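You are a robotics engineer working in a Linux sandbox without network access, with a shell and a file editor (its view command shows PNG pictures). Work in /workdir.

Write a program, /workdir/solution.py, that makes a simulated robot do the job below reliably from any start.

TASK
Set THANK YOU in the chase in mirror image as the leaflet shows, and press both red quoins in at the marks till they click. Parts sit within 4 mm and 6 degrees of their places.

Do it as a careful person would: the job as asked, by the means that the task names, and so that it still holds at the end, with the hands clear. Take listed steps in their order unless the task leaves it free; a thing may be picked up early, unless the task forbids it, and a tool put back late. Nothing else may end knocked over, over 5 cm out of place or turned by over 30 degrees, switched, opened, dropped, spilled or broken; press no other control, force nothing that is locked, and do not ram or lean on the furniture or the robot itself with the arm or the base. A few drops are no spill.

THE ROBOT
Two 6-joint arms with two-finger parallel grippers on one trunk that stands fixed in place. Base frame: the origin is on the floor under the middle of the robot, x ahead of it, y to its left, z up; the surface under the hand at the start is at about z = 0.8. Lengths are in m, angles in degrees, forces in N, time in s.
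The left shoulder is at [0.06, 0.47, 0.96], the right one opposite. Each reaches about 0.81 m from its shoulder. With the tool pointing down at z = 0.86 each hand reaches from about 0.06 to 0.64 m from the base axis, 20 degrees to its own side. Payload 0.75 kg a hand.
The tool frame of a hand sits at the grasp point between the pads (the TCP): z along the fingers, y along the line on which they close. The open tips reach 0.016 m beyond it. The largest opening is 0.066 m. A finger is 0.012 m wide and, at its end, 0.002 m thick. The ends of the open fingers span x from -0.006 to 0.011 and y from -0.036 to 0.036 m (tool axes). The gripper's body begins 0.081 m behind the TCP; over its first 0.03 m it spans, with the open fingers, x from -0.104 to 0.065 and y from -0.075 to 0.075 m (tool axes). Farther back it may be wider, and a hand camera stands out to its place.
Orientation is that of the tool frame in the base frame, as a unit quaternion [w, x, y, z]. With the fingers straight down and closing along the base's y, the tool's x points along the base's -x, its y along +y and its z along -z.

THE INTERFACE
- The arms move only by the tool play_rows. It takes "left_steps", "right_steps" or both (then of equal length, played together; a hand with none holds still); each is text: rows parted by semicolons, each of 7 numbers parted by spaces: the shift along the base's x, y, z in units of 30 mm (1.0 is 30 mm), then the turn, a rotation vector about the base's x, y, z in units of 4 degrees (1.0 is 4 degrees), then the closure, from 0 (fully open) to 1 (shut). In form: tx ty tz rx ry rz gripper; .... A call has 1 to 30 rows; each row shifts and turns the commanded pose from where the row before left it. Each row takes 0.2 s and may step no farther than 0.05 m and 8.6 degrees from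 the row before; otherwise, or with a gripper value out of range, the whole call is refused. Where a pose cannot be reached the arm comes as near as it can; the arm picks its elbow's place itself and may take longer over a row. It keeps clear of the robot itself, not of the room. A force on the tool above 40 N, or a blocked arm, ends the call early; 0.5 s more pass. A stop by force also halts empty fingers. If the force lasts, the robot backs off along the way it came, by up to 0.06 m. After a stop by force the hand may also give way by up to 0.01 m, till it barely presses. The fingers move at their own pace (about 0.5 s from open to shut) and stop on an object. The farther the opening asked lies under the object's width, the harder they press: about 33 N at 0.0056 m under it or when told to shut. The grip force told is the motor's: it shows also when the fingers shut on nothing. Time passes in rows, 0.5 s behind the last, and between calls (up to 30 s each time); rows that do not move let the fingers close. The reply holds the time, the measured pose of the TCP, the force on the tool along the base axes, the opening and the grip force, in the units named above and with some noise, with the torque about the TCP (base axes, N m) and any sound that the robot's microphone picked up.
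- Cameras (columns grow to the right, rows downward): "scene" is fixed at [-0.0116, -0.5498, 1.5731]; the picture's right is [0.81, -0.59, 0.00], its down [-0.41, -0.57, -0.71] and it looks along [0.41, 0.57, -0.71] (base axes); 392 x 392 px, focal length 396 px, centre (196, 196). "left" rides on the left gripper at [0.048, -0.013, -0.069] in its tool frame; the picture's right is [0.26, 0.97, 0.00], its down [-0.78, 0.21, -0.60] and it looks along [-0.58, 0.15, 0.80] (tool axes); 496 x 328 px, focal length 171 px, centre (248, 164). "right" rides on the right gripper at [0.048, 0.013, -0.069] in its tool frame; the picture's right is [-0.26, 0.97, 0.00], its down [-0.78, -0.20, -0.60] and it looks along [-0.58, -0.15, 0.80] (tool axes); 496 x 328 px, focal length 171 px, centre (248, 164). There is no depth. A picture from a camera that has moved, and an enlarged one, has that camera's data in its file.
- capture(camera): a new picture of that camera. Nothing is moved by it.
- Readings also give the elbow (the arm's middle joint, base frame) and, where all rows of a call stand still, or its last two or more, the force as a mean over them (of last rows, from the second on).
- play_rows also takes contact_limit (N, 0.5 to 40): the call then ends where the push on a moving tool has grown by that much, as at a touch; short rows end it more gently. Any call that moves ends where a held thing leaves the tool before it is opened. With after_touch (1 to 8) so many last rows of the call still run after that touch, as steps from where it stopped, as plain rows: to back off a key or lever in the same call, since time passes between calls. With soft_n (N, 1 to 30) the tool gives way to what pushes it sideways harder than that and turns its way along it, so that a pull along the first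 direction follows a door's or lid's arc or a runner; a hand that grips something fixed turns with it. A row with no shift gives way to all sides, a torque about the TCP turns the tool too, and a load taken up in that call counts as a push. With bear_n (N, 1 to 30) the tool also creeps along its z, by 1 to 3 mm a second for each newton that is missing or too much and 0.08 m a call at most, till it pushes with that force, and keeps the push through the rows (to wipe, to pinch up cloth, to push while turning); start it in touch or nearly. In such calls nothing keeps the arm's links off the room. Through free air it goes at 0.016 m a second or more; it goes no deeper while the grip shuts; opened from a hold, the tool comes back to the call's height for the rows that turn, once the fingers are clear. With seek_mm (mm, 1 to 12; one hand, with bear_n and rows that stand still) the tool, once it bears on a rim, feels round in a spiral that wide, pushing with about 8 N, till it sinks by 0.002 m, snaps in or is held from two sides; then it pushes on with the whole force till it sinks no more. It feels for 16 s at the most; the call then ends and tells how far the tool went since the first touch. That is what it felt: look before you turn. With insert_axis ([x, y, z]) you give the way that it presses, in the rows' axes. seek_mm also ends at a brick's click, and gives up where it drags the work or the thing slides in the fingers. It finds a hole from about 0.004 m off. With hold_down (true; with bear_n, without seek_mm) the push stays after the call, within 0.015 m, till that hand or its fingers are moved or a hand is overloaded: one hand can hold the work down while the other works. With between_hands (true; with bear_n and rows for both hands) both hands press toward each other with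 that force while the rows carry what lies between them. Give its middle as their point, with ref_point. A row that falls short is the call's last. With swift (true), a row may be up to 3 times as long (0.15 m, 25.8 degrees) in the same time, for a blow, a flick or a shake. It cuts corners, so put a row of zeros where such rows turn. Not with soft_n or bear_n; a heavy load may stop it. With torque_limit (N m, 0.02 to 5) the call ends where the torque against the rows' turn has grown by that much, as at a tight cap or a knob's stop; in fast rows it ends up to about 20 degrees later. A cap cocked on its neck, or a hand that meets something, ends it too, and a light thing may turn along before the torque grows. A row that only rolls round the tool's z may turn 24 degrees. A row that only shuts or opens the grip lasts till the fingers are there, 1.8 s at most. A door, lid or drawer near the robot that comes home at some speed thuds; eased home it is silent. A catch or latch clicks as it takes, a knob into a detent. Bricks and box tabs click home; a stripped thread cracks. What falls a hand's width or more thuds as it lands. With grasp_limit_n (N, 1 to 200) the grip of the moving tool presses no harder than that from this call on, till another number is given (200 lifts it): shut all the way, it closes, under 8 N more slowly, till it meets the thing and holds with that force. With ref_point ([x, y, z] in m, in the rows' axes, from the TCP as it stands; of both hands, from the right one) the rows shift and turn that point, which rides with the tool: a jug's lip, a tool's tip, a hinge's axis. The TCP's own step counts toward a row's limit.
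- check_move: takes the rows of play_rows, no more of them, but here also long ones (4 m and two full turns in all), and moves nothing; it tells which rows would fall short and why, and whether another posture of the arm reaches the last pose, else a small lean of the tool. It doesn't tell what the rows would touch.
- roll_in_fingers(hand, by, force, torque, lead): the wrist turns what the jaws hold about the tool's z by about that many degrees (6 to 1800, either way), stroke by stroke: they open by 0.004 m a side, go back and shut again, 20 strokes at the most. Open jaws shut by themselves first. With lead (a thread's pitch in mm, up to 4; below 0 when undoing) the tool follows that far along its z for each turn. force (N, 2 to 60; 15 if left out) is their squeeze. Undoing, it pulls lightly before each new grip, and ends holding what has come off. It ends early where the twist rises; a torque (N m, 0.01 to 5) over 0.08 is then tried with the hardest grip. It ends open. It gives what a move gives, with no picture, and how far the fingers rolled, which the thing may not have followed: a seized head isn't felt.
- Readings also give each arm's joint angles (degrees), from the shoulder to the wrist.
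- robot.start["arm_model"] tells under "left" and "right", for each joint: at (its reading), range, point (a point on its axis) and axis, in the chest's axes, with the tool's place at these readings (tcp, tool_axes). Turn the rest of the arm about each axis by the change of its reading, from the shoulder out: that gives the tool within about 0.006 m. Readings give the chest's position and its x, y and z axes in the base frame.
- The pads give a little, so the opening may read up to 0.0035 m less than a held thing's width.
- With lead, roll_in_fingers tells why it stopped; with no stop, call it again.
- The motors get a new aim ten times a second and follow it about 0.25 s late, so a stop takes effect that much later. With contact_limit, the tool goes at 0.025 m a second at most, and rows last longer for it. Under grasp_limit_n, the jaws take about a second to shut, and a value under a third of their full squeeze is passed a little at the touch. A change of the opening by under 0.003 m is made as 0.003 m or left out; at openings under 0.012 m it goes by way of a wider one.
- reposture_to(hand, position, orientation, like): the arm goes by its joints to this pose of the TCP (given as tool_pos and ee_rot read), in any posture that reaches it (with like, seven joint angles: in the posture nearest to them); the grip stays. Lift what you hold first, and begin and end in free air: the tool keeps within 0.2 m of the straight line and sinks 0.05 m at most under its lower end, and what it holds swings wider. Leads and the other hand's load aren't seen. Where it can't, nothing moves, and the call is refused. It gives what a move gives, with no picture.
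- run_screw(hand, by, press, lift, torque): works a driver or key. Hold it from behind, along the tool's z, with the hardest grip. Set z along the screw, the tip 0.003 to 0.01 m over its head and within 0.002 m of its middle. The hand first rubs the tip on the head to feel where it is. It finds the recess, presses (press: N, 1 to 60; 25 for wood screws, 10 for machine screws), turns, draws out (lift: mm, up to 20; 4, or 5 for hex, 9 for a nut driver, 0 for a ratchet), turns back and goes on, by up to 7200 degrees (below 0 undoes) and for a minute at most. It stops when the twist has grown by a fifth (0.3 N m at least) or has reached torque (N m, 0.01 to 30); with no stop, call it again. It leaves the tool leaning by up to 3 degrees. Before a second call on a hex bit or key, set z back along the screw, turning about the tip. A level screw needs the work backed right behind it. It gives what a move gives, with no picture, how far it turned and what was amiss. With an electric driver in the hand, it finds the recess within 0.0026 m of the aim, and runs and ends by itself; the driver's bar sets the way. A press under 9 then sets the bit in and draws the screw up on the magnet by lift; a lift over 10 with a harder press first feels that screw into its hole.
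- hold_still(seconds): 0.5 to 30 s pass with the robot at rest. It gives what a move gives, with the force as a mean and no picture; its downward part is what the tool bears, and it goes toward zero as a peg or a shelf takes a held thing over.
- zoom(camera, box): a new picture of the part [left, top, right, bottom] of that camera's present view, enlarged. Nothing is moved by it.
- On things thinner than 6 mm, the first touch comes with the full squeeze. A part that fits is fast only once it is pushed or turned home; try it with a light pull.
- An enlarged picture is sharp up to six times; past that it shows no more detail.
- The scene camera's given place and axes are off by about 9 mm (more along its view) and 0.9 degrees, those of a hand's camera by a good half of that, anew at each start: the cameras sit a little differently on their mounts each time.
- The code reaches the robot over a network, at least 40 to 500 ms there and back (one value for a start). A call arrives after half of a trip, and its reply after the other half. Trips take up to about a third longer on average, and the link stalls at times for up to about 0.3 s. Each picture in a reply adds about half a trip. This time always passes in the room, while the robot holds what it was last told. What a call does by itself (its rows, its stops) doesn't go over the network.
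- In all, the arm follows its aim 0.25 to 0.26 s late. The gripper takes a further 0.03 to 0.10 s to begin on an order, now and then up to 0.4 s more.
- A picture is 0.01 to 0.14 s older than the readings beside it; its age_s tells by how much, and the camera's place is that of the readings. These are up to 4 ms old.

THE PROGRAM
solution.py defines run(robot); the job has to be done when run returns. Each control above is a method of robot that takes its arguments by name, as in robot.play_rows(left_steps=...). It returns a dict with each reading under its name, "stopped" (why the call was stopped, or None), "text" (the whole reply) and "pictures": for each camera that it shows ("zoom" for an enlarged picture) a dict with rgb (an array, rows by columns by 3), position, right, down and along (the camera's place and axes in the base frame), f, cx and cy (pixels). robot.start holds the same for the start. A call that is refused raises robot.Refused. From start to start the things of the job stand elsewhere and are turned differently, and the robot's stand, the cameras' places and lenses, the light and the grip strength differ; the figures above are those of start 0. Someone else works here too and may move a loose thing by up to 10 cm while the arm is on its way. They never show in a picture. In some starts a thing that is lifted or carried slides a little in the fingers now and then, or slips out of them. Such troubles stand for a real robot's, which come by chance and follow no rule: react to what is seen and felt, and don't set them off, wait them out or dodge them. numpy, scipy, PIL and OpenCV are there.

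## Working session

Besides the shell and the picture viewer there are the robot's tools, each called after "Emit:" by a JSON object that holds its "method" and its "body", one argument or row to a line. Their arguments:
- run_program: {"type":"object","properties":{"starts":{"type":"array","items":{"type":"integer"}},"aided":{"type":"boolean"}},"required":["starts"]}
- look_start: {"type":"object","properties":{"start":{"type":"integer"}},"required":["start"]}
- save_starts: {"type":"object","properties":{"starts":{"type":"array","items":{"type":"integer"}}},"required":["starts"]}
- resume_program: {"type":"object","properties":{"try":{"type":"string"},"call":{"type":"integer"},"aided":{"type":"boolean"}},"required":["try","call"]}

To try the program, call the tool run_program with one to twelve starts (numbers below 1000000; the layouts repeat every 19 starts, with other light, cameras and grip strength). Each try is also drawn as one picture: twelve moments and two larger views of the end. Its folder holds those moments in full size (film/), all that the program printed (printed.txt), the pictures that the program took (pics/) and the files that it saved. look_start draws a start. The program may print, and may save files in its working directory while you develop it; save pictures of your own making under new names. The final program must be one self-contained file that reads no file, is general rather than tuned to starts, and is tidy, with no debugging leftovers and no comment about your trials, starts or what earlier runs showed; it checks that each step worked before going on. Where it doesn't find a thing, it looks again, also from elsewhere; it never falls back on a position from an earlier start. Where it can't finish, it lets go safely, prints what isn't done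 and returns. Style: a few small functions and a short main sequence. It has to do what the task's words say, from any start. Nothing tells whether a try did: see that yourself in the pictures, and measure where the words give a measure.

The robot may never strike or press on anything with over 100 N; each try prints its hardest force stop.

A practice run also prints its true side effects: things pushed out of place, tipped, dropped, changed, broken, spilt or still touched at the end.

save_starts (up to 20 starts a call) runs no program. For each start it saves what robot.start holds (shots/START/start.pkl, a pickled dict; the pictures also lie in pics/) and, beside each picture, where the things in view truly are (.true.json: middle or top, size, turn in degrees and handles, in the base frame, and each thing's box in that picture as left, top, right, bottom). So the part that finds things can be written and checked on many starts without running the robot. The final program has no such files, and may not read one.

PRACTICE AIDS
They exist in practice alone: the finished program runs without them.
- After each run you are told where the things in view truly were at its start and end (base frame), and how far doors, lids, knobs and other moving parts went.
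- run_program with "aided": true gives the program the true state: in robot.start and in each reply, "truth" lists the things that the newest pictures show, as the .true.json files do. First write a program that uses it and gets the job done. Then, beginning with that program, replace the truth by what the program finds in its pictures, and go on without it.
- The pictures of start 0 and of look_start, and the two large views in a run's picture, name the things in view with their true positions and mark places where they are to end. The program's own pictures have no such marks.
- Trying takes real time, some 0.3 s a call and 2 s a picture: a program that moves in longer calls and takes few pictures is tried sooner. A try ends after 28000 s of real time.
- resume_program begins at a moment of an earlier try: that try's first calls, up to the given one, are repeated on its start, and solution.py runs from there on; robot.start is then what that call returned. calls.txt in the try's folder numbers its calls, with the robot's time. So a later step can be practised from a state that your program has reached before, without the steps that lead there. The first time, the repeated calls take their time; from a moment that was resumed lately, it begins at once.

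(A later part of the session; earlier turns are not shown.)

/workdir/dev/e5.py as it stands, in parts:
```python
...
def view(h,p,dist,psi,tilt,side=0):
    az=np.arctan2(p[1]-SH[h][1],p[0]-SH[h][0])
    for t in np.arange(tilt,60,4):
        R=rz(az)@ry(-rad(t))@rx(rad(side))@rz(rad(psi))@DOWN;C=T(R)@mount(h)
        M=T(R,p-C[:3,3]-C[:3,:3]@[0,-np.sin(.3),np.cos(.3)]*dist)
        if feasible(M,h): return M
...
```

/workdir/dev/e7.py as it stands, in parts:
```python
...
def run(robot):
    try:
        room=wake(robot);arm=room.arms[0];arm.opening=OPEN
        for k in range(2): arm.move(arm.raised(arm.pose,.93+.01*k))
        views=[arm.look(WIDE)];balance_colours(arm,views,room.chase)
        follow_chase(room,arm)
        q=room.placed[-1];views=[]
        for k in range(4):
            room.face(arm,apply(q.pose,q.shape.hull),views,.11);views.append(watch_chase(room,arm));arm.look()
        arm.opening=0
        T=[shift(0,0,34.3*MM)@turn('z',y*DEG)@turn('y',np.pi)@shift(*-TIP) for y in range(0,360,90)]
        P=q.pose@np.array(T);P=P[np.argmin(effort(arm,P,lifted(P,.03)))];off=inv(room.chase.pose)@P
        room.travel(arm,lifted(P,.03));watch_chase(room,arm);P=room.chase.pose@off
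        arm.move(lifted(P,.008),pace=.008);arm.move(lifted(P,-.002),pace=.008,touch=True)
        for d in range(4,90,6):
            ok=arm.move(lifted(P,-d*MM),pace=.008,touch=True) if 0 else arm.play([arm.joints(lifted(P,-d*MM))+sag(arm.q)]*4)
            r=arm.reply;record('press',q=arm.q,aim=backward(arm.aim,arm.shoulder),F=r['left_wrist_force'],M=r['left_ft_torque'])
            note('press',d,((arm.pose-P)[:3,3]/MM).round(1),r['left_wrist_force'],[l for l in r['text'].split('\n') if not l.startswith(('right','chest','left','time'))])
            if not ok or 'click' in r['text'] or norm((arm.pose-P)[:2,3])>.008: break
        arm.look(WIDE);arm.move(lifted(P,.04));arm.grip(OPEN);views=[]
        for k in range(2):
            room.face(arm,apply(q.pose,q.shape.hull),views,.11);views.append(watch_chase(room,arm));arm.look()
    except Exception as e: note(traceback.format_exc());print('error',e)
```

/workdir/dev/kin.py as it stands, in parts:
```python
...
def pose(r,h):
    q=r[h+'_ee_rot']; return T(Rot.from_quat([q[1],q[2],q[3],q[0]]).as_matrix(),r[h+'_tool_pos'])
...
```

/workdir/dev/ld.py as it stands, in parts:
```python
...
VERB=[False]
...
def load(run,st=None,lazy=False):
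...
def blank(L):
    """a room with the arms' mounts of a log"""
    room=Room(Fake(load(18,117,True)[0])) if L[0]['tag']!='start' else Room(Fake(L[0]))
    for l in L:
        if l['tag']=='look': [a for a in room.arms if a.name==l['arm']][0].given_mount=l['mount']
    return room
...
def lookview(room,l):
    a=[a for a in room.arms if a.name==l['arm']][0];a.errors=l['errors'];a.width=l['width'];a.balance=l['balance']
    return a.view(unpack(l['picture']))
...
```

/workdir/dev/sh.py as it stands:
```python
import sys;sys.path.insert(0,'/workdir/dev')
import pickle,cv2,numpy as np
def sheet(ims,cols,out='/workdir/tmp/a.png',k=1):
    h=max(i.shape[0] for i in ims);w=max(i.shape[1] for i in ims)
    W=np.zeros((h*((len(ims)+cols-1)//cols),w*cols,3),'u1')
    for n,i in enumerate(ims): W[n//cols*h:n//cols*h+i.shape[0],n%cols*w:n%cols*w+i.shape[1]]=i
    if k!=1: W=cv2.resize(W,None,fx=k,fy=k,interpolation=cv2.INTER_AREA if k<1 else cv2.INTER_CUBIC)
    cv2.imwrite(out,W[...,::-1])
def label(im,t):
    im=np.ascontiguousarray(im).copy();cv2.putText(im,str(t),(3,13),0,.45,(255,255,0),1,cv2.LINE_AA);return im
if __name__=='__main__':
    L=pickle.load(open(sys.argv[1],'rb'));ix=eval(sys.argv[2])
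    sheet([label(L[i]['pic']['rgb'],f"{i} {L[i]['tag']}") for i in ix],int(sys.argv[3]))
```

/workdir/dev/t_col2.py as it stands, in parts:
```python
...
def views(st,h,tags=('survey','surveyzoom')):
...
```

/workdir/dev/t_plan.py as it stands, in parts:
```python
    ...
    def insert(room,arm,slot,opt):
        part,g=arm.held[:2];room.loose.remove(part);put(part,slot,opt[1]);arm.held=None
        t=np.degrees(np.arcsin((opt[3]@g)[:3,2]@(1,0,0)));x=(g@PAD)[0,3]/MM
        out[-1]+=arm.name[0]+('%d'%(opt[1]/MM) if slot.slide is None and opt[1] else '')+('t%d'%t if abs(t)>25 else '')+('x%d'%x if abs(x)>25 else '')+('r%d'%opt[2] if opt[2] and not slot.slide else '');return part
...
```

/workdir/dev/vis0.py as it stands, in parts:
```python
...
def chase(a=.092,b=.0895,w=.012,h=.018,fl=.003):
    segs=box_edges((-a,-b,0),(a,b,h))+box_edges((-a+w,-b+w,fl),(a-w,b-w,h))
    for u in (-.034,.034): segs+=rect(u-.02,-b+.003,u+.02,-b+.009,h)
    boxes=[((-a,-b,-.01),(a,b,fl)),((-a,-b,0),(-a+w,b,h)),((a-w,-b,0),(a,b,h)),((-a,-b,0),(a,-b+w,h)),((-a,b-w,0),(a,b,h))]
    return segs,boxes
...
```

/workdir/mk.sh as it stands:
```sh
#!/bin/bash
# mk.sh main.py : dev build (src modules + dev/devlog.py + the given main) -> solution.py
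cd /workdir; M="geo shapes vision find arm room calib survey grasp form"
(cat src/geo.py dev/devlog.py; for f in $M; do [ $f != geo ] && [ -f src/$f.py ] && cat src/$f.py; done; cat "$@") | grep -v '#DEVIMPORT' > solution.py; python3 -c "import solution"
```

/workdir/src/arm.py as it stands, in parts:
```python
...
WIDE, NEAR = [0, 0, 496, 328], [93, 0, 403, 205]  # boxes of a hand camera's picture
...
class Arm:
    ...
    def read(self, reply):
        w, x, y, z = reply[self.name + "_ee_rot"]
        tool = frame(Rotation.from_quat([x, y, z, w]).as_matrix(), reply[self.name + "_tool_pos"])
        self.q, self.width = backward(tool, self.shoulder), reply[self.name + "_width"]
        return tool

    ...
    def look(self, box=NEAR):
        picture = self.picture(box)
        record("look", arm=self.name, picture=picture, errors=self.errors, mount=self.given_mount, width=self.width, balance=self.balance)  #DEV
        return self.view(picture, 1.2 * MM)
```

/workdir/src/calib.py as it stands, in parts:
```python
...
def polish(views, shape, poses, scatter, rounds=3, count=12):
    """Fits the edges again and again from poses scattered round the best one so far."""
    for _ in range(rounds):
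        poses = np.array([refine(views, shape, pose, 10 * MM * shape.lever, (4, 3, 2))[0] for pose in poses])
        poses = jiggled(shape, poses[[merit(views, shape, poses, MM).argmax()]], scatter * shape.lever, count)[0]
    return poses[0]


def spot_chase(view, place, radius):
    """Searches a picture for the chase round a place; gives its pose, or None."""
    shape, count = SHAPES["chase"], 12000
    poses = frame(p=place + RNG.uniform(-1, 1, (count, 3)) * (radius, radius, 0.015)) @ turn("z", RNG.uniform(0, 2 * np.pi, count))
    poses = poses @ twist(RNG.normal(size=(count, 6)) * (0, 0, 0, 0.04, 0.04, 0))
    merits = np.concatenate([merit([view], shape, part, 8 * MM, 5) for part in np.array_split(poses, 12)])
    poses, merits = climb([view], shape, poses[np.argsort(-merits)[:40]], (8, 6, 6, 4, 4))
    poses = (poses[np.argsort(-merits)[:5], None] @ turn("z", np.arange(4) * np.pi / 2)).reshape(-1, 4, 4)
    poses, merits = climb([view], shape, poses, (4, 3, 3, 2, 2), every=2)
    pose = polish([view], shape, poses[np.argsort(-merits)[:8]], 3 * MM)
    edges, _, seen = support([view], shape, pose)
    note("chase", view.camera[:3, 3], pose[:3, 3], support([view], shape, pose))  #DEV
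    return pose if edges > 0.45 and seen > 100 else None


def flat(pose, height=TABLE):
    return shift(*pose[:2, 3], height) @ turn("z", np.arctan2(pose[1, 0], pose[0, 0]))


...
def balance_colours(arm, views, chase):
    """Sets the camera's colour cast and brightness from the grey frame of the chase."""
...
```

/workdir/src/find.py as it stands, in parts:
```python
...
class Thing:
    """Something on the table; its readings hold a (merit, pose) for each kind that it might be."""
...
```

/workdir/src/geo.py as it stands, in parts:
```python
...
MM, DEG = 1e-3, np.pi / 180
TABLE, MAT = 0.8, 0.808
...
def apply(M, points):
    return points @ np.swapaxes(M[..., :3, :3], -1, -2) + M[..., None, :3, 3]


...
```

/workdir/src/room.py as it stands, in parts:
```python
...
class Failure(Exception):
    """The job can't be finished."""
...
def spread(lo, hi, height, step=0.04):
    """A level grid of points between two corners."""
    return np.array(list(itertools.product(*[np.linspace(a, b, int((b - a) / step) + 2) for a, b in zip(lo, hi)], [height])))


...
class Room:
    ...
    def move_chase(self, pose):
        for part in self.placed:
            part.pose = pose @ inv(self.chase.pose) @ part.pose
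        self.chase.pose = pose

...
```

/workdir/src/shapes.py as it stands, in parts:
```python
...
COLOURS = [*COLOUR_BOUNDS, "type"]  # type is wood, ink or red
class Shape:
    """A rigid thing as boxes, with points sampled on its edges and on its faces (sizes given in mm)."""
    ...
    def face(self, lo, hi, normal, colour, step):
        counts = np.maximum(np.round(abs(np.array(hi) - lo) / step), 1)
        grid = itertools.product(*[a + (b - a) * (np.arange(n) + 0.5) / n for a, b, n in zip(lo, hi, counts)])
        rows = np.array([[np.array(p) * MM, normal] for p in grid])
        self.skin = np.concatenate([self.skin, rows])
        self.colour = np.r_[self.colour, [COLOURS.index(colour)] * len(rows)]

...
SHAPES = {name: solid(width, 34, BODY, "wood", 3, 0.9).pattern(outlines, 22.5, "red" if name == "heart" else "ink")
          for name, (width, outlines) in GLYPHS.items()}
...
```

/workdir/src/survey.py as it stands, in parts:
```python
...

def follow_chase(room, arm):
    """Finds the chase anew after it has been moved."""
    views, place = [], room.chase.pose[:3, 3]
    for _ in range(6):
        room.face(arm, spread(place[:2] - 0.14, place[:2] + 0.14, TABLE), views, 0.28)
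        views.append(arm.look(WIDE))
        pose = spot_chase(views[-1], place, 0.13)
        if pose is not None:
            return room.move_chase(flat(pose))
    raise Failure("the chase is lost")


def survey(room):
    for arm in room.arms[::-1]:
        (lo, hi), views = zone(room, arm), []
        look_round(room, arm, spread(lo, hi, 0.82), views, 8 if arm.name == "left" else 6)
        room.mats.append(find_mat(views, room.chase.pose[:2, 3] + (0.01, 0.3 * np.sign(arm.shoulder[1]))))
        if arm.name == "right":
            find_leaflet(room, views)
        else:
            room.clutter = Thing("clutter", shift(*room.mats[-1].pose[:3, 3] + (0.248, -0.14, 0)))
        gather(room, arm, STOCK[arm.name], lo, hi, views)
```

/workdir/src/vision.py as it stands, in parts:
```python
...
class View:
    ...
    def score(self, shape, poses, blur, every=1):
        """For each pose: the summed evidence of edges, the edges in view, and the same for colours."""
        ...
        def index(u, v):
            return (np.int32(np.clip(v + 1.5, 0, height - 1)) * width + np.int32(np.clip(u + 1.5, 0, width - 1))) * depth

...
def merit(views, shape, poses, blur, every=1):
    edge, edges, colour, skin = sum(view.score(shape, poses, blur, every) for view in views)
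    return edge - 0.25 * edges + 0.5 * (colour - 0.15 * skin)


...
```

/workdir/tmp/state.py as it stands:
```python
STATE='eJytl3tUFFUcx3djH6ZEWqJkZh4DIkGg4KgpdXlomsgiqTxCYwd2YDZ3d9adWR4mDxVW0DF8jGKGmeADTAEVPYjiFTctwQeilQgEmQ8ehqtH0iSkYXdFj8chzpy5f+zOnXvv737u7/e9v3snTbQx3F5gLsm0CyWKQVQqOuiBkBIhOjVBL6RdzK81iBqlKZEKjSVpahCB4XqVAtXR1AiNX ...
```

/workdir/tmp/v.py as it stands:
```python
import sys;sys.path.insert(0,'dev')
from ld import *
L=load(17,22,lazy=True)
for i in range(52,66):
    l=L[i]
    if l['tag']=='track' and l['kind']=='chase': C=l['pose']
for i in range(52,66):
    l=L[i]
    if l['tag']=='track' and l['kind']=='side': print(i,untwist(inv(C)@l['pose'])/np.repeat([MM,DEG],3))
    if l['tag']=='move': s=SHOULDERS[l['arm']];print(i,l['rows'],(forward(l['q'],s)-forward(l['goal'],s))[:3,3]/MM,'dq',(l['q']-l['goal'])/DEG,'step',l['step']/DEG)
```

View /workdir/tmp/a.png

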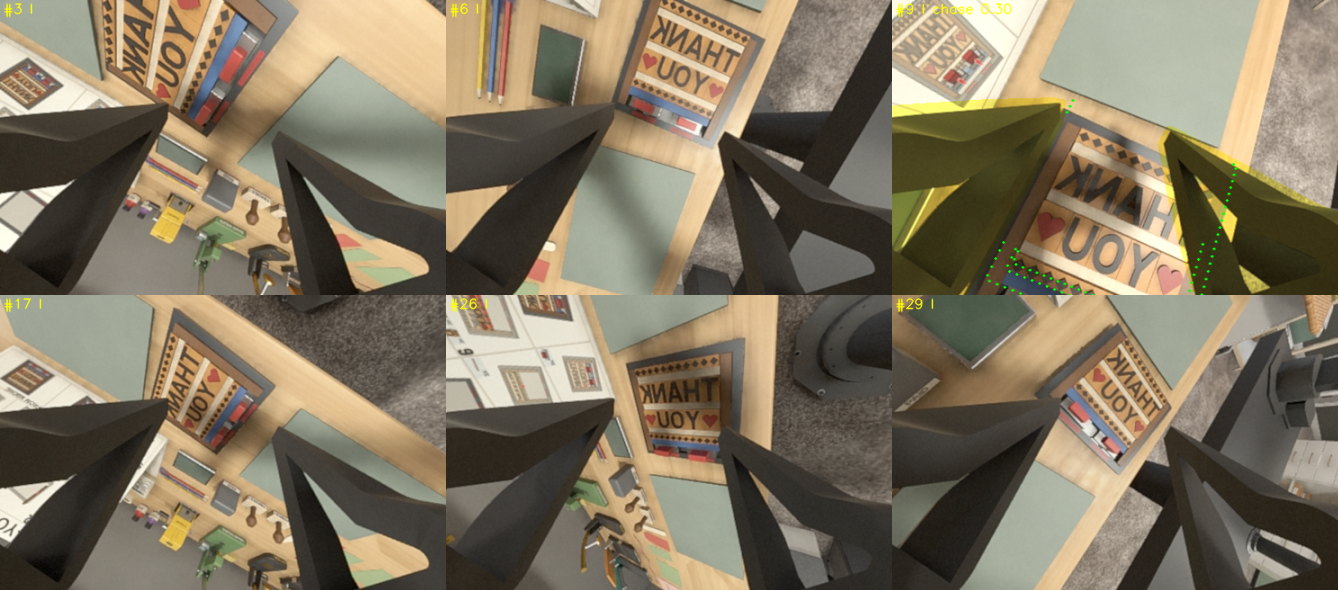

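```bash
cd /workdir && python3 - <<'E'
def sub(f,a,b,n=1):
    s=open(f).read();assert s.count(a)>=1,(f,a);open(f,'w').write(s.replace(a,b) if n==0 else s.replace(a,b,n))
f='src/calib.py'
sub(f,'''def spot_chase(view, place, radius):
    """Searches a picture for the chase round a place; gives its pose, or None."""
    shape, count = SHAPES["chase"], 12000
''','''def spot_chase(view, place, radius, shape=SHAPES["chase"]):
    """Searches a picture for the chase round a place; gives its pose, or None."""
    count = 12000
''')
f='src/survey.py'
sub(f,'''def follow_chase(''','''def filled_chase(room):
    """The shape of the chase with the parts in it, as it shows from above."""
    shape, things = Shape(0), [room.chase] + room.placed
    shape.boxes = room.chase.shape.boxes
    for thing in things:
        M = inv(room.chase.pose) @ thing.pose
        edges, skin = (rows @ M[:3, :3].T + np.outer(np.arange(rows.shape[1]) == 0, M[:3, 3]) for rows in (thing.shape.edges, thing.shape.skin))
        tops = [(rows[:, 0, 2] > 17 * MM) | (thing is room.chase) & ((abs(rows[:, 0, :2]).max(1) > 0.085) | (not room.placed)) for rows in (edges, skin)]
        shape.edges, shape.skin = np.r_[shape.edges, edges[tops[0]]], np.r_[shape.skin, skin[tops[1]]]
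        shape.colour = np.r_[shape.colour, thing.shape.colour[tops[1]]]
    return shape


def follow_chase(''')
sub(f,"pose = spot_chase(views[-1], place, 0.13)","pose = spot_chase(views[-1], place, 0.13, filled_chase(room))")
E
cat > dev/t_fc.py <<'E'
from ld import *
import base64,zlib
exec(open('tmp/state.py').read());S=pickle.loads(zlib.decompress(base64.b64decode(STATE)))
L=load(20,122,True);room=blank(L);room.chase=Thing(**S['room']['chase']);room.placed=[Thing(**t) for t in S['room']['placed']]
sh=filled_chase(room);print(len(sh.edges),len(sh.skin));VERB[0]=1
looks=[l for l in L if l['tag']=='look'];print(looks[1]['balance'])
for l in looks: l['balance']=np.zeros(3)
arm=room.arms[0];vs=[lookview(room,l) for l in looks]
M=polish(vs,sh,room.chase.pose[None],3*MM);print(M[:3,3]*1000);room.move_chase(M);balance_colours(arm,vs,room.chase);B=arm.balance;print(B)
for l in looks:
    l['balance']=B;t=time.time();spot_chase(lookview(room,l),M[:3,3]+(.05,-.04,0),.13,sh);print(round(time.time()-t,1),end=' ')
S['arms'][0]['balance']=B;D=flat(M)@inv(S['room']['chase']['pose'])
for t in [S['room']['chase']]+S['room']['placed']: t['pose']=D@t['pose']
open('tmp/state2.py','w').write('STATE=%r\n'%base64.b64encode(zlib.compress(pickle.dumps(S))).decode())
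E
python3 dev/t_fc.py
```

```text
2358 3096
[ 0.23 -0.07 -0.43]
[ 454.81    2.80  799.97]
[ 0.17  0.04 -0.09]
chase [ 0.37  0.09  1.00] [ 0.38 -0.09  0.80] [  0.37  -0.05 116.68]
1.6 chase [ 0.45  0.07  1.07] [ 0.46  0.00  0.80] [    0.54     0.17  1767.15]
1.2 chase [ 0.49 -0.05  0.96] [ 0.65  0.05  0.78] [  0.58   0.64  27.24]
1.5 chase [ 0.45  0.01  1.07] [ 0.65 -0.18  0.83] [ 0.29 -0.02 26.38]
1.4 chase [ 0.31  0.07  1.06] [ 0.62 -0.14  0.84] [  0.09   0.47  11.92]
1.1 chase [ 0.51  0.21  1.05] [ 0.45  0.00  0.80] [   0.43   -0.01 1855.96]
1.4 chase [ 0.28 -0.10  1.07] [ 0.46  0.00  0.80] [    0.42     0.12  1866.22]
1.2 chase [ 0.33 -0.06  1.04] [ 0.45  0.00  0.80] [    0.48     0.31  1730.56]
1.3 chase [ 0.53  0.12  1.05] [ 0.65 -0.13  0.81] [  0.17   0.57  15.22]
1.4 
```

```bash
cd /workdir && python3 - <<'E'
s=open('src/survey.py').read()
a=s.index('def filled_chase(');b=s.index('def survey(')
s=s[:a]+'''def filled_chase(room):
    """The shape of the chase without what the parts in it hide, and with the colours of their tops."""
    shape = copy.copy(room.chase.shape)
    if room.placed:
        shape.edges = shape.edges[abs(shape.edges[:, 0, :2]).max(1) > 0.085]
    for part in room.placed:
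        top = np.flatnonzero(part.shape.skin[:, 1, 2] > 0.5)[::5]
        places = apply(inv(room.chase.pose) @ part.pose, part.shape.skin[top, 0])
        shape.skin = np.r_[shape.skin, np.stack([places, part.shape.skin[top, 1]], 1)]
        shape.colour = np.r_[shape.colour, np.where(part.shape.colour[top] < 3, COLOURS.index("type"), part.shape.colour[top])]
    return shape


def follow_chase(room, arm):
    """Finds the chase anew, since it may have been moved: two looks have to agree."""
    views, poses, place = [], [], room.chase.pose[:3, 3]
    for _ in range(8):
        room.face(arm, spread(place[:2] - 0.12, place[:2] + 0.12, TABLE), views, 0.28)
        views.append(arm.look(WIDE))
        pose = spot_chase(views[-1], place, 0.12, filled_chase(room))
        if pose is not None:
            if any(abs(apply(flat(pose), room.chase.shape.hull) - apply(flat(other), room.chase.shape.hull)).max() < 8 * MM for other in poses):
                return room.move_chase(flat(pose))
            poses.append(pose)
    raise Failure("the chase is lost")


'''+s[b:]
open('src/survey.py','w').write(s)
E
python3 dev/t_fc.py
```

```text
220 880
[ 0.23 -0.07 -0.43]
[ 454.97    3.14  799.86]
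[ 0.17  0.04 -0.09]
chase [ 0.37  0.09  1.00] [ 0.45  0.00  0.80] [  0.66   0.28  67.68]
0.4 chase [ 0.45  0.07  1.07] [ 0.47 -0.15  0.82] [  0.47   0.44  26.80]
0.3 chase [ 0.49 -0.05  0.96] [ 0.65  0.05  0.76] [  0.57   0.61  31.41]
0.4 chase [ 0.45  0.01  1.07] [ 0.46  0.00  0.79] [  0.53   0.10  96.18]
0.3 chase [ 0.31  0.07  1.06] [ 0.46  0.00  0.80] [   0.60    0.33  116.47]
0.3 chase [ 0.51  0.21  1.05] [ 0.46  0.01  0.81] [   0.47    0.20  132.23]
0.3 chase [ 0.28 -0.10  1.07] [ 0.46  0.00  0.80] [   0.60    0.37  132.57]
0.3 chase [ 0.33 -0.06  1.04] [ 0.45  0.00  0.80] [  0.68   0.42  99.84]
0.4 chase [ 0.53  0.12  1.05] [ 0.46  0.00  0.80] [   0.62    0.14  109.25]
0.3 
```

```bash
cd /workdir && python3 - <<'E'
def sub(f,a,b,n=1):
    s=open(f).read();assert s.count(a)>=1,(f,a);open(f,'w').write(s.replace(a,b) if n==0 else s.replace(a,b,n))
f='src/calib.py'
sub(f,'''    merits = np.concatenate([merit([view], shape, part, 8 * MM, 5) for part in np.array_split(poses, 12)])
''','''    merits = np.concatenate([merit([view], shape, part, 8 * MM, 5) + 0.3 * view.score(shape, part, 8 * MM, 9)[1] for part in np.array_split(poses, 12)])
''')
sub(f,"edges > 0.45 and seen > 100","edges > 0.45 and seen > 0.25 * len(shape.edges)")
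E
python3 dev/t_fc.py | tail -10; python3 -c "
import sys;sys.path.insert(0,'dev')
from ld import *
print(len(SHAPES['chase'].edges))"
python3 - <<'E'
s=open('/workdir/dev/e7.py').read()
s=s.replace("        views=[arm.look(WIDE)];balance_colours(arm,views,room.chase)\n        follow_chase(room,arm)\n","")
open('/workdir/dev/e7.py','w').write(s)
E
./mk.sh tmp/state2.py dev/e7.py
```

```text
chase [ 0.37  0.09  1.00] [ 0.45  0.00  0.80] [  0.66   0.28  67.67]
0.5 chase [ 0.45  0.07  1.07] [ 0.46 -0.15  0.81] [  0.49   0.42  27.03]
0.4 chase [ 0.49 -0.05  0.96] [ 0.66  0.05  0.76] [  0.64   0.66  27.78]
0.4 chase [ 0.45  0.01  1.07] [ 0.45  0.00  0.80] [  0.73   0.16  96.77]
0.3 chase [ 0.31  0.07  1.06] [ 0.46  0.00  0.80] [   0.60    0.33  116.54]
0.3 chase [ 0.51  0.21  1.05] [ 0.46  0.01  0.80] [   0.47    0.22  131.43]
0.4 chase [ 0.28 -0.10  1.07] [ 0.46  0.00  0.80] [   0.59    0.38  132.99]
0.4 chase [ 0.33 -0.06  1.04] [ 0.45  0.00  0.80] [  0.67   0.43  99.64]
0.4 chase [ 0.53  0.12  1.05] [ 0.46  0.00  0.80] [   0.62    0.14  109.25]
0.3 416
```

Emit:
{"method": "resume_program", "body": {
  "try": "018_start122",
  "call": 503
}}

```text
start 122: the program ran to its end; ended at 1433 s after 36 calls; force stops 0; side effects: none; picture: runs/021_start122/film.png
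truly, at the start (base frame, m): printing chase middle [0.458, 0.015, 0.809], turned 174.0 degrees; letter t block middle [0.574, 0.292, 0.82], turned -40.0 degrees; letter h block middle [0.409, 0.198, 0.82], turned -3.0 degrees; letter a block middle [0.461, 0.274, 0.82], turned -19.0 degrees; letter n block middle [0.473, 0.459, 0.82], turned -24.0 degrees; letter k block middle [0.488, 0.348, 0.82], turned -94.0 degrees; heart block middle [0.509, 0.226, 0.82], turned -6.0 degrees; letter y block middle [0.4, 0.325, 0.82], turned 129.0 degrees; letter o block middle [0.505, 0.158, 0.819], turned -147.0 degrees; letter u block middle [0.609, 0.453, 0.814], turned 78.0 degrees; heart block middle [0.614, 0.239, 0.813], turned 14.0 degrees; long side stick middle [0.48, -0.13, 0.817], turned 0.0 degrees; long side stick middle [0.48, -0.33, 0.817], turned 0.0 degrees; diamond border middle [0.369, -0.309, 0.812], turned -91.0 degrees; diamond border middle [0.447, -0.446, 0.816], turned 164.0 degrees; pale spacer stick middle [0.42, -0.163, 0.817], turned -2.0 degrees
truly, at the end (base frame, m): printing chase middle [0.459, 0.009, 0.809], turned 175.0 degrees; letter t block middle [0.403, -0.024, 0.82], turned 175.0 degrees; letter h block middle [0.428, -0.026, 0.82], turned 175.0 degrees; letter a block middle [0.455, -0.028, 0.82], turned 175.0 degrees; letter n block middle [0.483, -0.031, 0.82], turned 175.0 degrees; letter k block middle [0.509, -0.033, 0.82], turned 175.0 degrees; heart block middle [0.513, 0.011, 0.82], turned 176.0 degrees; letter y block middle [0.433, 0.017, 0.82], turned 176.0 degrees; letter o block middle [0.46, 0.015, 0.82], turned 176.0 degrees; letter u block middle [0.487, 0.013, 0.82], turned 176.0 degrees; heart block middle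 [0.407, 0.02, 0.82], turned 176.0 degrees; long side stick middle [0.532, 0.003, 0.817], turned 85.0 degrees; long side stick middle [0.386, 0.015, 0.817], turned -95.0 degrees; diamond border middle [0.463, 0.049, 0.82], turned 176.0 degrees; diamond border middle [0.453, -0.062, 0.82], turned -5.0 degrees; pale spacer stick middle [0.454, -0.05, 0.817], turned 175.0 degrees
```

```bash
cd /workdir && ls && ls runs | tail -30 && wc -l src/*.py dev/*.py
```

```text
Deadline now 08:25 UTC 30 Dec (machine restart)
dev
mk.sh
mont.py
pics
runs
shots
show.py
solution.py
src
src_v1
start0
tmp
014_start42
014_start43
014_start44
014_start45
014_start46
014_start47
014_start48
014_start49
015_start50
015_start51
015_start52
015_start53
015_start54
015_start55
015_start56
015_start67
016_start2
017_start22
017_start29
017_start35
018_start114
018_start115
018_start116
018_start117
018_start122
018_start123
018_start124
018_start132
020_start122
021_start122
   146 src/arm.py
   135 src/calib.py
   205 src/find.py
   254 src/form.py
    55 src/geo.py
   226 src/grasp.py
   150 src/room.py
   173 src/shapes.py
   129 src/survey.py
   165 src/vision.py
    32 dev/b2.py
    26 dev/base.py
    82 dev/boot.py
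    35 dev/devlog.py
    25 dev/e1.py
    14 dev/e2.py
    46 dev/e3.py
    13 dev/e4.py
    50 dev/e5.py
    19 dev/e6.py
    26 dev/e7.py
    30 dev/kin.py
    66 dev/ld.py
    10 dev/m1.py
    25 dev/m2.py
    27 dev/m3.py
    13 dev/sh.py
    10 dev/t_b.py
    50 dev/t_ba.py
     5 dev/t_ba2.py
    57 dev/t_ba3.py
    17 dev/t_c.py
    33 dev/t_cal.py
    28 dev/t_cal2.py
    12 dev/t_cal3.py
    15 dev/t_cal4.py
    15 dev/t_cc.py
    36 dev/t_col.py
    21 dev/t_col2.py
    33 dev/t_col3.py
    13 dev/t_col4.py
    22 dev/t_col5.py
    59 dev/t_dim.py
    24 dev/t_dim2.py
    39 dev/t_f.py
     9 dev/t_fail.py
    14 dev/t_fc.py
    20 dev/t_find.py
    37 dev/t_fing.py
     7 dev/t_fing2.py
     7 dev/t_fing3.py
    26 dev/t_g.py
    11 dev/t_hand.py
    20 dev/t_inh.py
     9 dev/t_j.py
    21 dev/t_k.py
    22 dev/t_lab.py
    13 dev/t_lay.py
     6 dev/t_leaf.py
    14 dev/t_m.py
     9 dev/t_m2.py
    17 dev/t_mat.py
    11 dev/t_mv.py
    14 dev/t_ortho.py
    42 dev/t_plan.py
     3 dev/t_s.py
    30 dev/t_sag.py
    15 dev/t_stiff.py
    10 dev/t_view.py
    14 dev/v.py
    11 dev/v_find.py
   116 dev/vis0.py
  3194 total
```

```bash
cd /workdir && cat dev/e7.py && ls runs/021_start122 && grep -n press runs/021_start122/notes.txt | tail -40; tail -30 runs/021_start122/printed.txt
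```

```text
def wake(robot):
    room=restore(Counted(robot),STATE);r=robot.hold_still(seconds=.5)
    for a in room.arms:
        tool=a.read(r);a.aim=forward(a.q+sag(a.q),a.shoulder);a.moves=0;a.opening=a.width
    return room
def run(robot):
    try:
        room=wake(robot);arm=room.arms[0];arm.opening=OPEN
        for k in range(2): arm.move(arm.raised(arm.pose,.93+.01*k))
        q=room.placed[-1];views=[]
        for k in range(4):
            room.face(arm,apply(q.pose,q.shape.hull),views,.11);views.append(watch_chase(room,arm));arm.look()
        arm.opening=0
        T=[shift(0,0,34.3*MM)@turn('z',y*DEG)@turn('y',np.pi)@shift(*-TIP) for y in range(0,360,90)]
        P=q.pose@np.array(T);P=P[np.argmin(effort(arm,P,lifted(P,.03)))];off=inv(room.chase.pose)@P
        room.travel(arm,lifted(P,.03));watch_chase(room,arm);P=room.chase.pose@off
        arm.move(lifted(P,.008),pace=.008);arm.move(lifted(P,-.002),pace=.008,touch=True)
        for d in range(4,90,6):
            ok=arm.move(lifted(P,-d*MM),pace=.008,touch=True) if 0 else arm.play([arm.joints(lifted(P,-d*MM))+sag(arm.q)]*4)
            r=arm.reply;record('press',q=arm.q,aim=backward(arm.aim,arm.shoulder),F=r['left_wrist_force'],M=r['left_ft_torque'])
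            note('press',d,((arm.pose-P)[:3,3]/MM).round(1),r['left_wrist_force'],[l for l in r['text'].split('\n') if not l.startswith(('right','chest','left','time'))])
            if not ok or 'click' in r['text'] or norm((arm.pose-P)[:2,3])>.008: break
        arm.look(WIDE);arm.move(lifted(P,.04));arm.grip(OPEN);views=[]
        for k in range(2):
            room.face(arm,apply(q.pose,q.shape.hull),views,.11);views.append(watch_chase(room,arm));arm.look()
    except Exception as e: note(traceback.format_exc());print('error',e)
calls.txt
film
film.png
log.pkl
notes.txt
pics
printed.txt
solution.py
11:   41 #29 press 4 [1.2 0.3 2.3] (-8.600 9.200 -0.500) ()
12:   45 #30 press 10 [ 1.3 -1.2  2.7] (-1.000 1.200 12.300) ()
13:   49 #31 press 16 [ 1.5 -3.9  2.8] (-0.100 0.200 14.800) ()
14:   54 #32 press 22 [ 2.5 -6.5  2.7] (-0.100 -1.100 18.700) ()
15:   58 #33 press 28 [ 2.7 -9.5  2.7] (-0.300 -1.700 25.600) ()
```

```bash
cd /workdir && cat runs/021_start122/notes.txt; cat dev/v.py dev/devlog.py dev/ld.py mk.sh
```

```text
    3 #2 travel left [0. 0. 0. 0. 0.]
    5 #5 track chase [-0.3 -0.3 -0.1  0.1  0.  -0.1] 0.625 gain [-0.] 
    6 #7 travel left [19.708  5.015  0.     0.     0.   ]
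   15 #10 track chase [ 0.6 -1.  -0.3 -0.   0.1  0.2] 0.680 gain [-0.] 
   16 #12 travel left [0. 0. 0. 0. 0.]
   18 #15 track chase [ 0.   0.3 -0.5 -0.   0.2  0.1] 0.727 gain [0.] 
   19 #17 travel left [14.1781  5.4029  0.      0.      0.    ]
   26 #20 track chase [-0.   0.6 -0.1  0.1  0.1 -0.2] 0.567 gain [-0.] 
   26 #22 travel left [0. 0. 0. 0. 0.]
   34 #25 track chase [-0.1 -0.8 -0.2 -0.1  0.1  0.1] 0.660 gain [-0.] 
   41 #29 press 4 [1.2 0.3 2.3] (-8.600 9.200 -0.500) ()
   45 #30 press 10 [ 1.3 -1.2  2.7] (-1.000 1.200 12.300) ()
   49 #31 press 16 [ 1.5 -3.9  2.8] (-0.100 0.200 14.800) ()
   54 #32 press 22 [ 2.5 -6.5  2.7] (-0.100 -1.100 18.700) ()
   58 #33 press 28 [ 2.7 -9.5  2.7] (-0.300 -1.700 25.600) ()
   63 #36 travel left [0. 0. 0. 0. 0.]
   65 #39 track chase [-0.4  0.5  0.1  0.1  0.1 -0. ] 0.646 gain [1.] 
   66 #41 travel left [0. 0. 0. 0. 0.]
   68 #44 track chase [ 0.2 -0.3 -0.4 -0.1  0.1 -0.2] 0.667 gain [0.] 
# v.py run start cols k idx... : the look at or before each record number, with the tracks that follow it (idx+'p': plain)
from ld import *
L=load(int(sys.argv[1]),int(sys.argv[2]),lazy=True);room=blank(L);ims=[];k=float(sys.argv[4])
for a in sys.argv[5:]:
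    plain=a.endswith('p');i=min(int(a.rstrip('p')),len(L)-1)
    while L[i]['tag']!='look': i-=1
    v=lookview(room,L[i]);items=[];j=i+1;txt=f'#{i} {L[i]["arm"][0]}'
    v.rgb=np.uint8(255*(v.rgb/255)**.75)
    while j<len(L) and L[j]['tag']=='track':
        t=L[j];th=Thing(t['kind'],t['pose']);sh=copy.copy(th.shape);sh.edges=sh.edges[unhidden(v,th,[Thing(*o) for o in t['others']]).edges]
        items.append((sh,t['pose'],(0,255,255) if t['kind']!='chase' else (0,255,0)));txt+=' %s %.2f'%(t['kind'],t['support'][0]);j+=1
    if not plain: v.rgb[v.free==0]//=np.uint8((1,1,2))
    ims.append(label(draw(v,[] if plain else items,k),txt))
sheet(ims,int(sys.argv[3]))
import pickle,time,traceback,base64,zlib
np.set_printoptions(precision=4,suppress=True,linewidth=200)
_T0=time.time();_LOG=None;_TXT=None;_N=[0];_CALLS=[0];_PART=[0]
def record(tag,**kw):
    global _LOG
    if _LOG is None or _LOG.tell()>3e7: _LOG=open('log%s.pkl'%(_PART[0] or ''),'wb');_PART[0]+=1
    def pack(v):
        if isinstance(v,dict) and 'rgb' in v and not isinstance(v['rgb'],bytes): return dict(v,rgb=cv2.imencode('.png',np.asarray(v['rgb'],'u1'))[1].tobytes())
        if isinstance(v,(list,tuple)): return [pack(a) for a in v]
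        return v
    pickle.dump(dict(tag=tag,t=time.time()-_T0,call=_CALLS[0],**{k:pack(v) for k,v in kw.items()}),_LOG);_LOG.flush();_N[0]+=1
def note(*a):
    global _TXT
    if _TXT is None: _TXT=open('notes.txt','w')
    f=lambda v:'%.3f'%v if isinstance(v,(float,np.floating)) else '('+' '.join(f(x) for x in v)+')' if isinstance(v,(tuple,list)) else str(v)
    _TXT.write('%5.0f #%d '%(time.time()-_T0,_N[0])+' '.join(f(v) for v in a)+'\n');_TXT.flush()
class Counted:
    def __init__(s,robot): s._r=robot
    def __getattr__(s,n):
        v=getattr(s._r,n)
        if n in('start','Refused'): return v
        def f(**k): _CALLS[0]+=1;return v(**k)
        return f
def snapshot(room):
    T=lambda t:t and {k:v for k,v in vars(t).items() if k!='readings'}
    S=dict(call=_CALLS[0],arms=[{k:v for k,v in vars(a).items() if k not in('robot','reply','held')} for a in room.arms],busy=[a.name for a in room.busy],
           room={k:[T(t) for t in v] if isinstance(v,list) else T(v) for k,v in vars(room).items() if k in 'chase leaflet clutter mats loose placed lost'.split()})
    record('state',S=pickle.dumps(S));note('state at call',_CALLS[0])
def restore(robot,text):
    S=pickle.loads(zlib.decompress(base64.b64decode(text)));room=Room.__new__(Room);room.arms=[];_CALLS[0]=S['call']
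    def T(d):
        if d: t=Thing(d['kind'],d['pose']);vars(t).update(d);return t
    for d in S['arms']: a=Arm.__new__(Arm);vars(a).update(d,robot=robot,held=None);room.arms.append(a)
    vars(room).update({k:[T(t) for t in v] if isinstance(v,list) else T(v) for k,v in S['room'].items()},busy={a for a in room.arms if a.name in S['busy']})
    return room
import sys,os;os.environ['OMP_NUM_THREADS']='1';sys.path[:0]=['/workdir/dev','/workdir']
import subprocess,pickle,glob,time
from sh import sheet,label
_M="geo shapes vision find arm room calib survey grasp form".split()
_src=''.join(open(f'/workdir/src/{m}.py').read() for m in _M if os.path.exists(f'/workdir/src/{m}.py'))
_src='\n'.join(l for l in _src.split('\n') if '#DEVIMPORT' not in l)
VERB=[False]
def note(*a):
    if VERB[0]: print(*[('%.2f'%v if isinstance(v,(float,np.floating)) else np.array(v) if isinstance(v,tuple) else v) for v in a])
def record(*a,**k): pass
open('/workdir/tmp/_all%d.py'%os.getpid(),'w').write(_src)
exec(compile(_src,'/workdir/tmp/_all%d.py'%os.getpid(),'exec'))
import atexit;atexit.register(lambda:os.remove('/workdir/tmp/_all%d.py'%os.getpid()))
np.set_printoptions(precision=2,suppress=True,linewidth=200,sign=' ',floatmode='fixed')
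def unpack(v):
    if isinstance(v,dict) and isinstance(v.get('rgb'),bytes): return dict(v,rgb=cv2.imdecode(np.frombuffer(v['rgb'],'u1'),1))
    if isinstance(v,list): return [unpack(a) for a in v]
    return v
def load(run,st=None,lazy=False):
    p=run if st is None else '/workdir/runs/%03d_start%d'%(run,st);L=[]
    for n in sorted(glob.glob(p+'/log*.pkl'),key=lambda n:(len(n),n)):
        f=open(n,'rb')
        while 1:
            try: l=pickle.load(f)
            except Exception: break
            L.append(l if lazy else {k:unpack(v) for k,v in l.items()})
    return L
def blank(L):
    """a room with the arms' mounts of a log"""
    room=Room(Fake(load(18,117,True)[0])) if L[0]['tag']!='start' else Room(Fake(L[0]))
    for l in L:
        if l['tag']=='look': [a for a in room.arms if a.name==l['arm']][0].given_mount=l['mount']
    return room
class Fake:
    def __init__(s,l): s.start=dict(l['start'],pictures=dict(zip(SHOULDERS,unpack(l['pics']))))
def draw(v,items,k=2):
    im=cv2.resize(v.rgb,None,fx=k,fy=k,interpolation=cv2.INTER_CUBIC if k>=1 else cv2.INTER_AREA)
    for it in items:
        s,M=it[:2];col=it[2] if len(it)>2 else (0,255,255)
        P,D,A,B=s.edges.swapaxes(0,1);ok=np.maximum(v.facing(M[None],P,A),v.facing(M[None],P,B))[0]>0
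        if s.boxes: ok&=~hidden((inv(M)@v.camera)[:3,3],P,s.boxes)
        if not ok.any(): continue
        u,w,_=v.project(M[None],P[ok])
        for p in np.c_[u[0],w[0]]:
            if abs(p).max()<1e4: cv2.circle(im,tuple(int(a) for a in ((p+.5)*k-.5)*16),12,col,-1,cv2.LINE_AA,4)
    return im
def kind_of(n):
    w=n.split()
    return {'letter':w[1].upper(),'heart':'heart','long':'side','diamond':'border','pale':'spacer','printing':'chase'}[w[0]]
def lookview(room,l):
    a=[a for a in room.arms if a.name==l['arm']][0];a.errors=l['errors'];a.width=l['width'];a.balance=l['balance']
    return a.view(unpack(l['picture']))
DS={l:((14,38+l) if l<12 else (15,38+l)) for l in range(19)};DS[10]=(15,67)
WANT={'left':list('THANKYOU')+['heart']*2+['quoin']*2,'right':['side']*2+['border']*2+['spacer']*3+['blue']}
def dataset(lay,h):
    L=load(*DS[lay],lazy=True);room=Room(Fake(L[0]));set_chase(room,[l for l in L if l['tag']=='cal'][0]['chase'])
    vs=[lookview(room,l) for l in L if l['tag']=='look' and l['arm']==h];tr={}
    for T in [L[0]['start']['truth']]+[l['truth'] for l in L if l['tag']=='truth']:
        for t in T:
            n=t['name'];k='blue' if 'blue' in n else 'quoin' if 'quoin' in n else kind_of(n)
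            tr[k,round(t['centre'][0],2),round(t['centre'][1],2)]=dict(t,kind=k)
    tr=list(tr.values());tr=[t for i,t in enumerate(tr) if not any(u['kind']==t['kind'] and norm(np.subtract(u['centre'],t['centre']))<.005 for u in tr[:i])]
    return room,[a for a in room.arms if a.name==h][0],vs,[t for t in tr if t['kind'] in WANT[h]]
def pmap(f,items):
    import multiprocessing as mp
    with mp.get_context('fork').Pool(2) as p: return p.map(f,items,1)
#!/bin/bash
# mk.sh main.py : dev build (src modules + dev/devlog.py + the given main) -> solution.py
cd /workdir; M="geo shapes vision find arm room calib survey grasp form"
(cat src/geo.py dev/devlog.py; for f in $M; do [ $f != geo ] && [ -f src/$f.py ] && cat src/$f.py; done; cat "$@") | grep -v '#DEVIMPORT' > solution.py; python3 -c "import solution"
```

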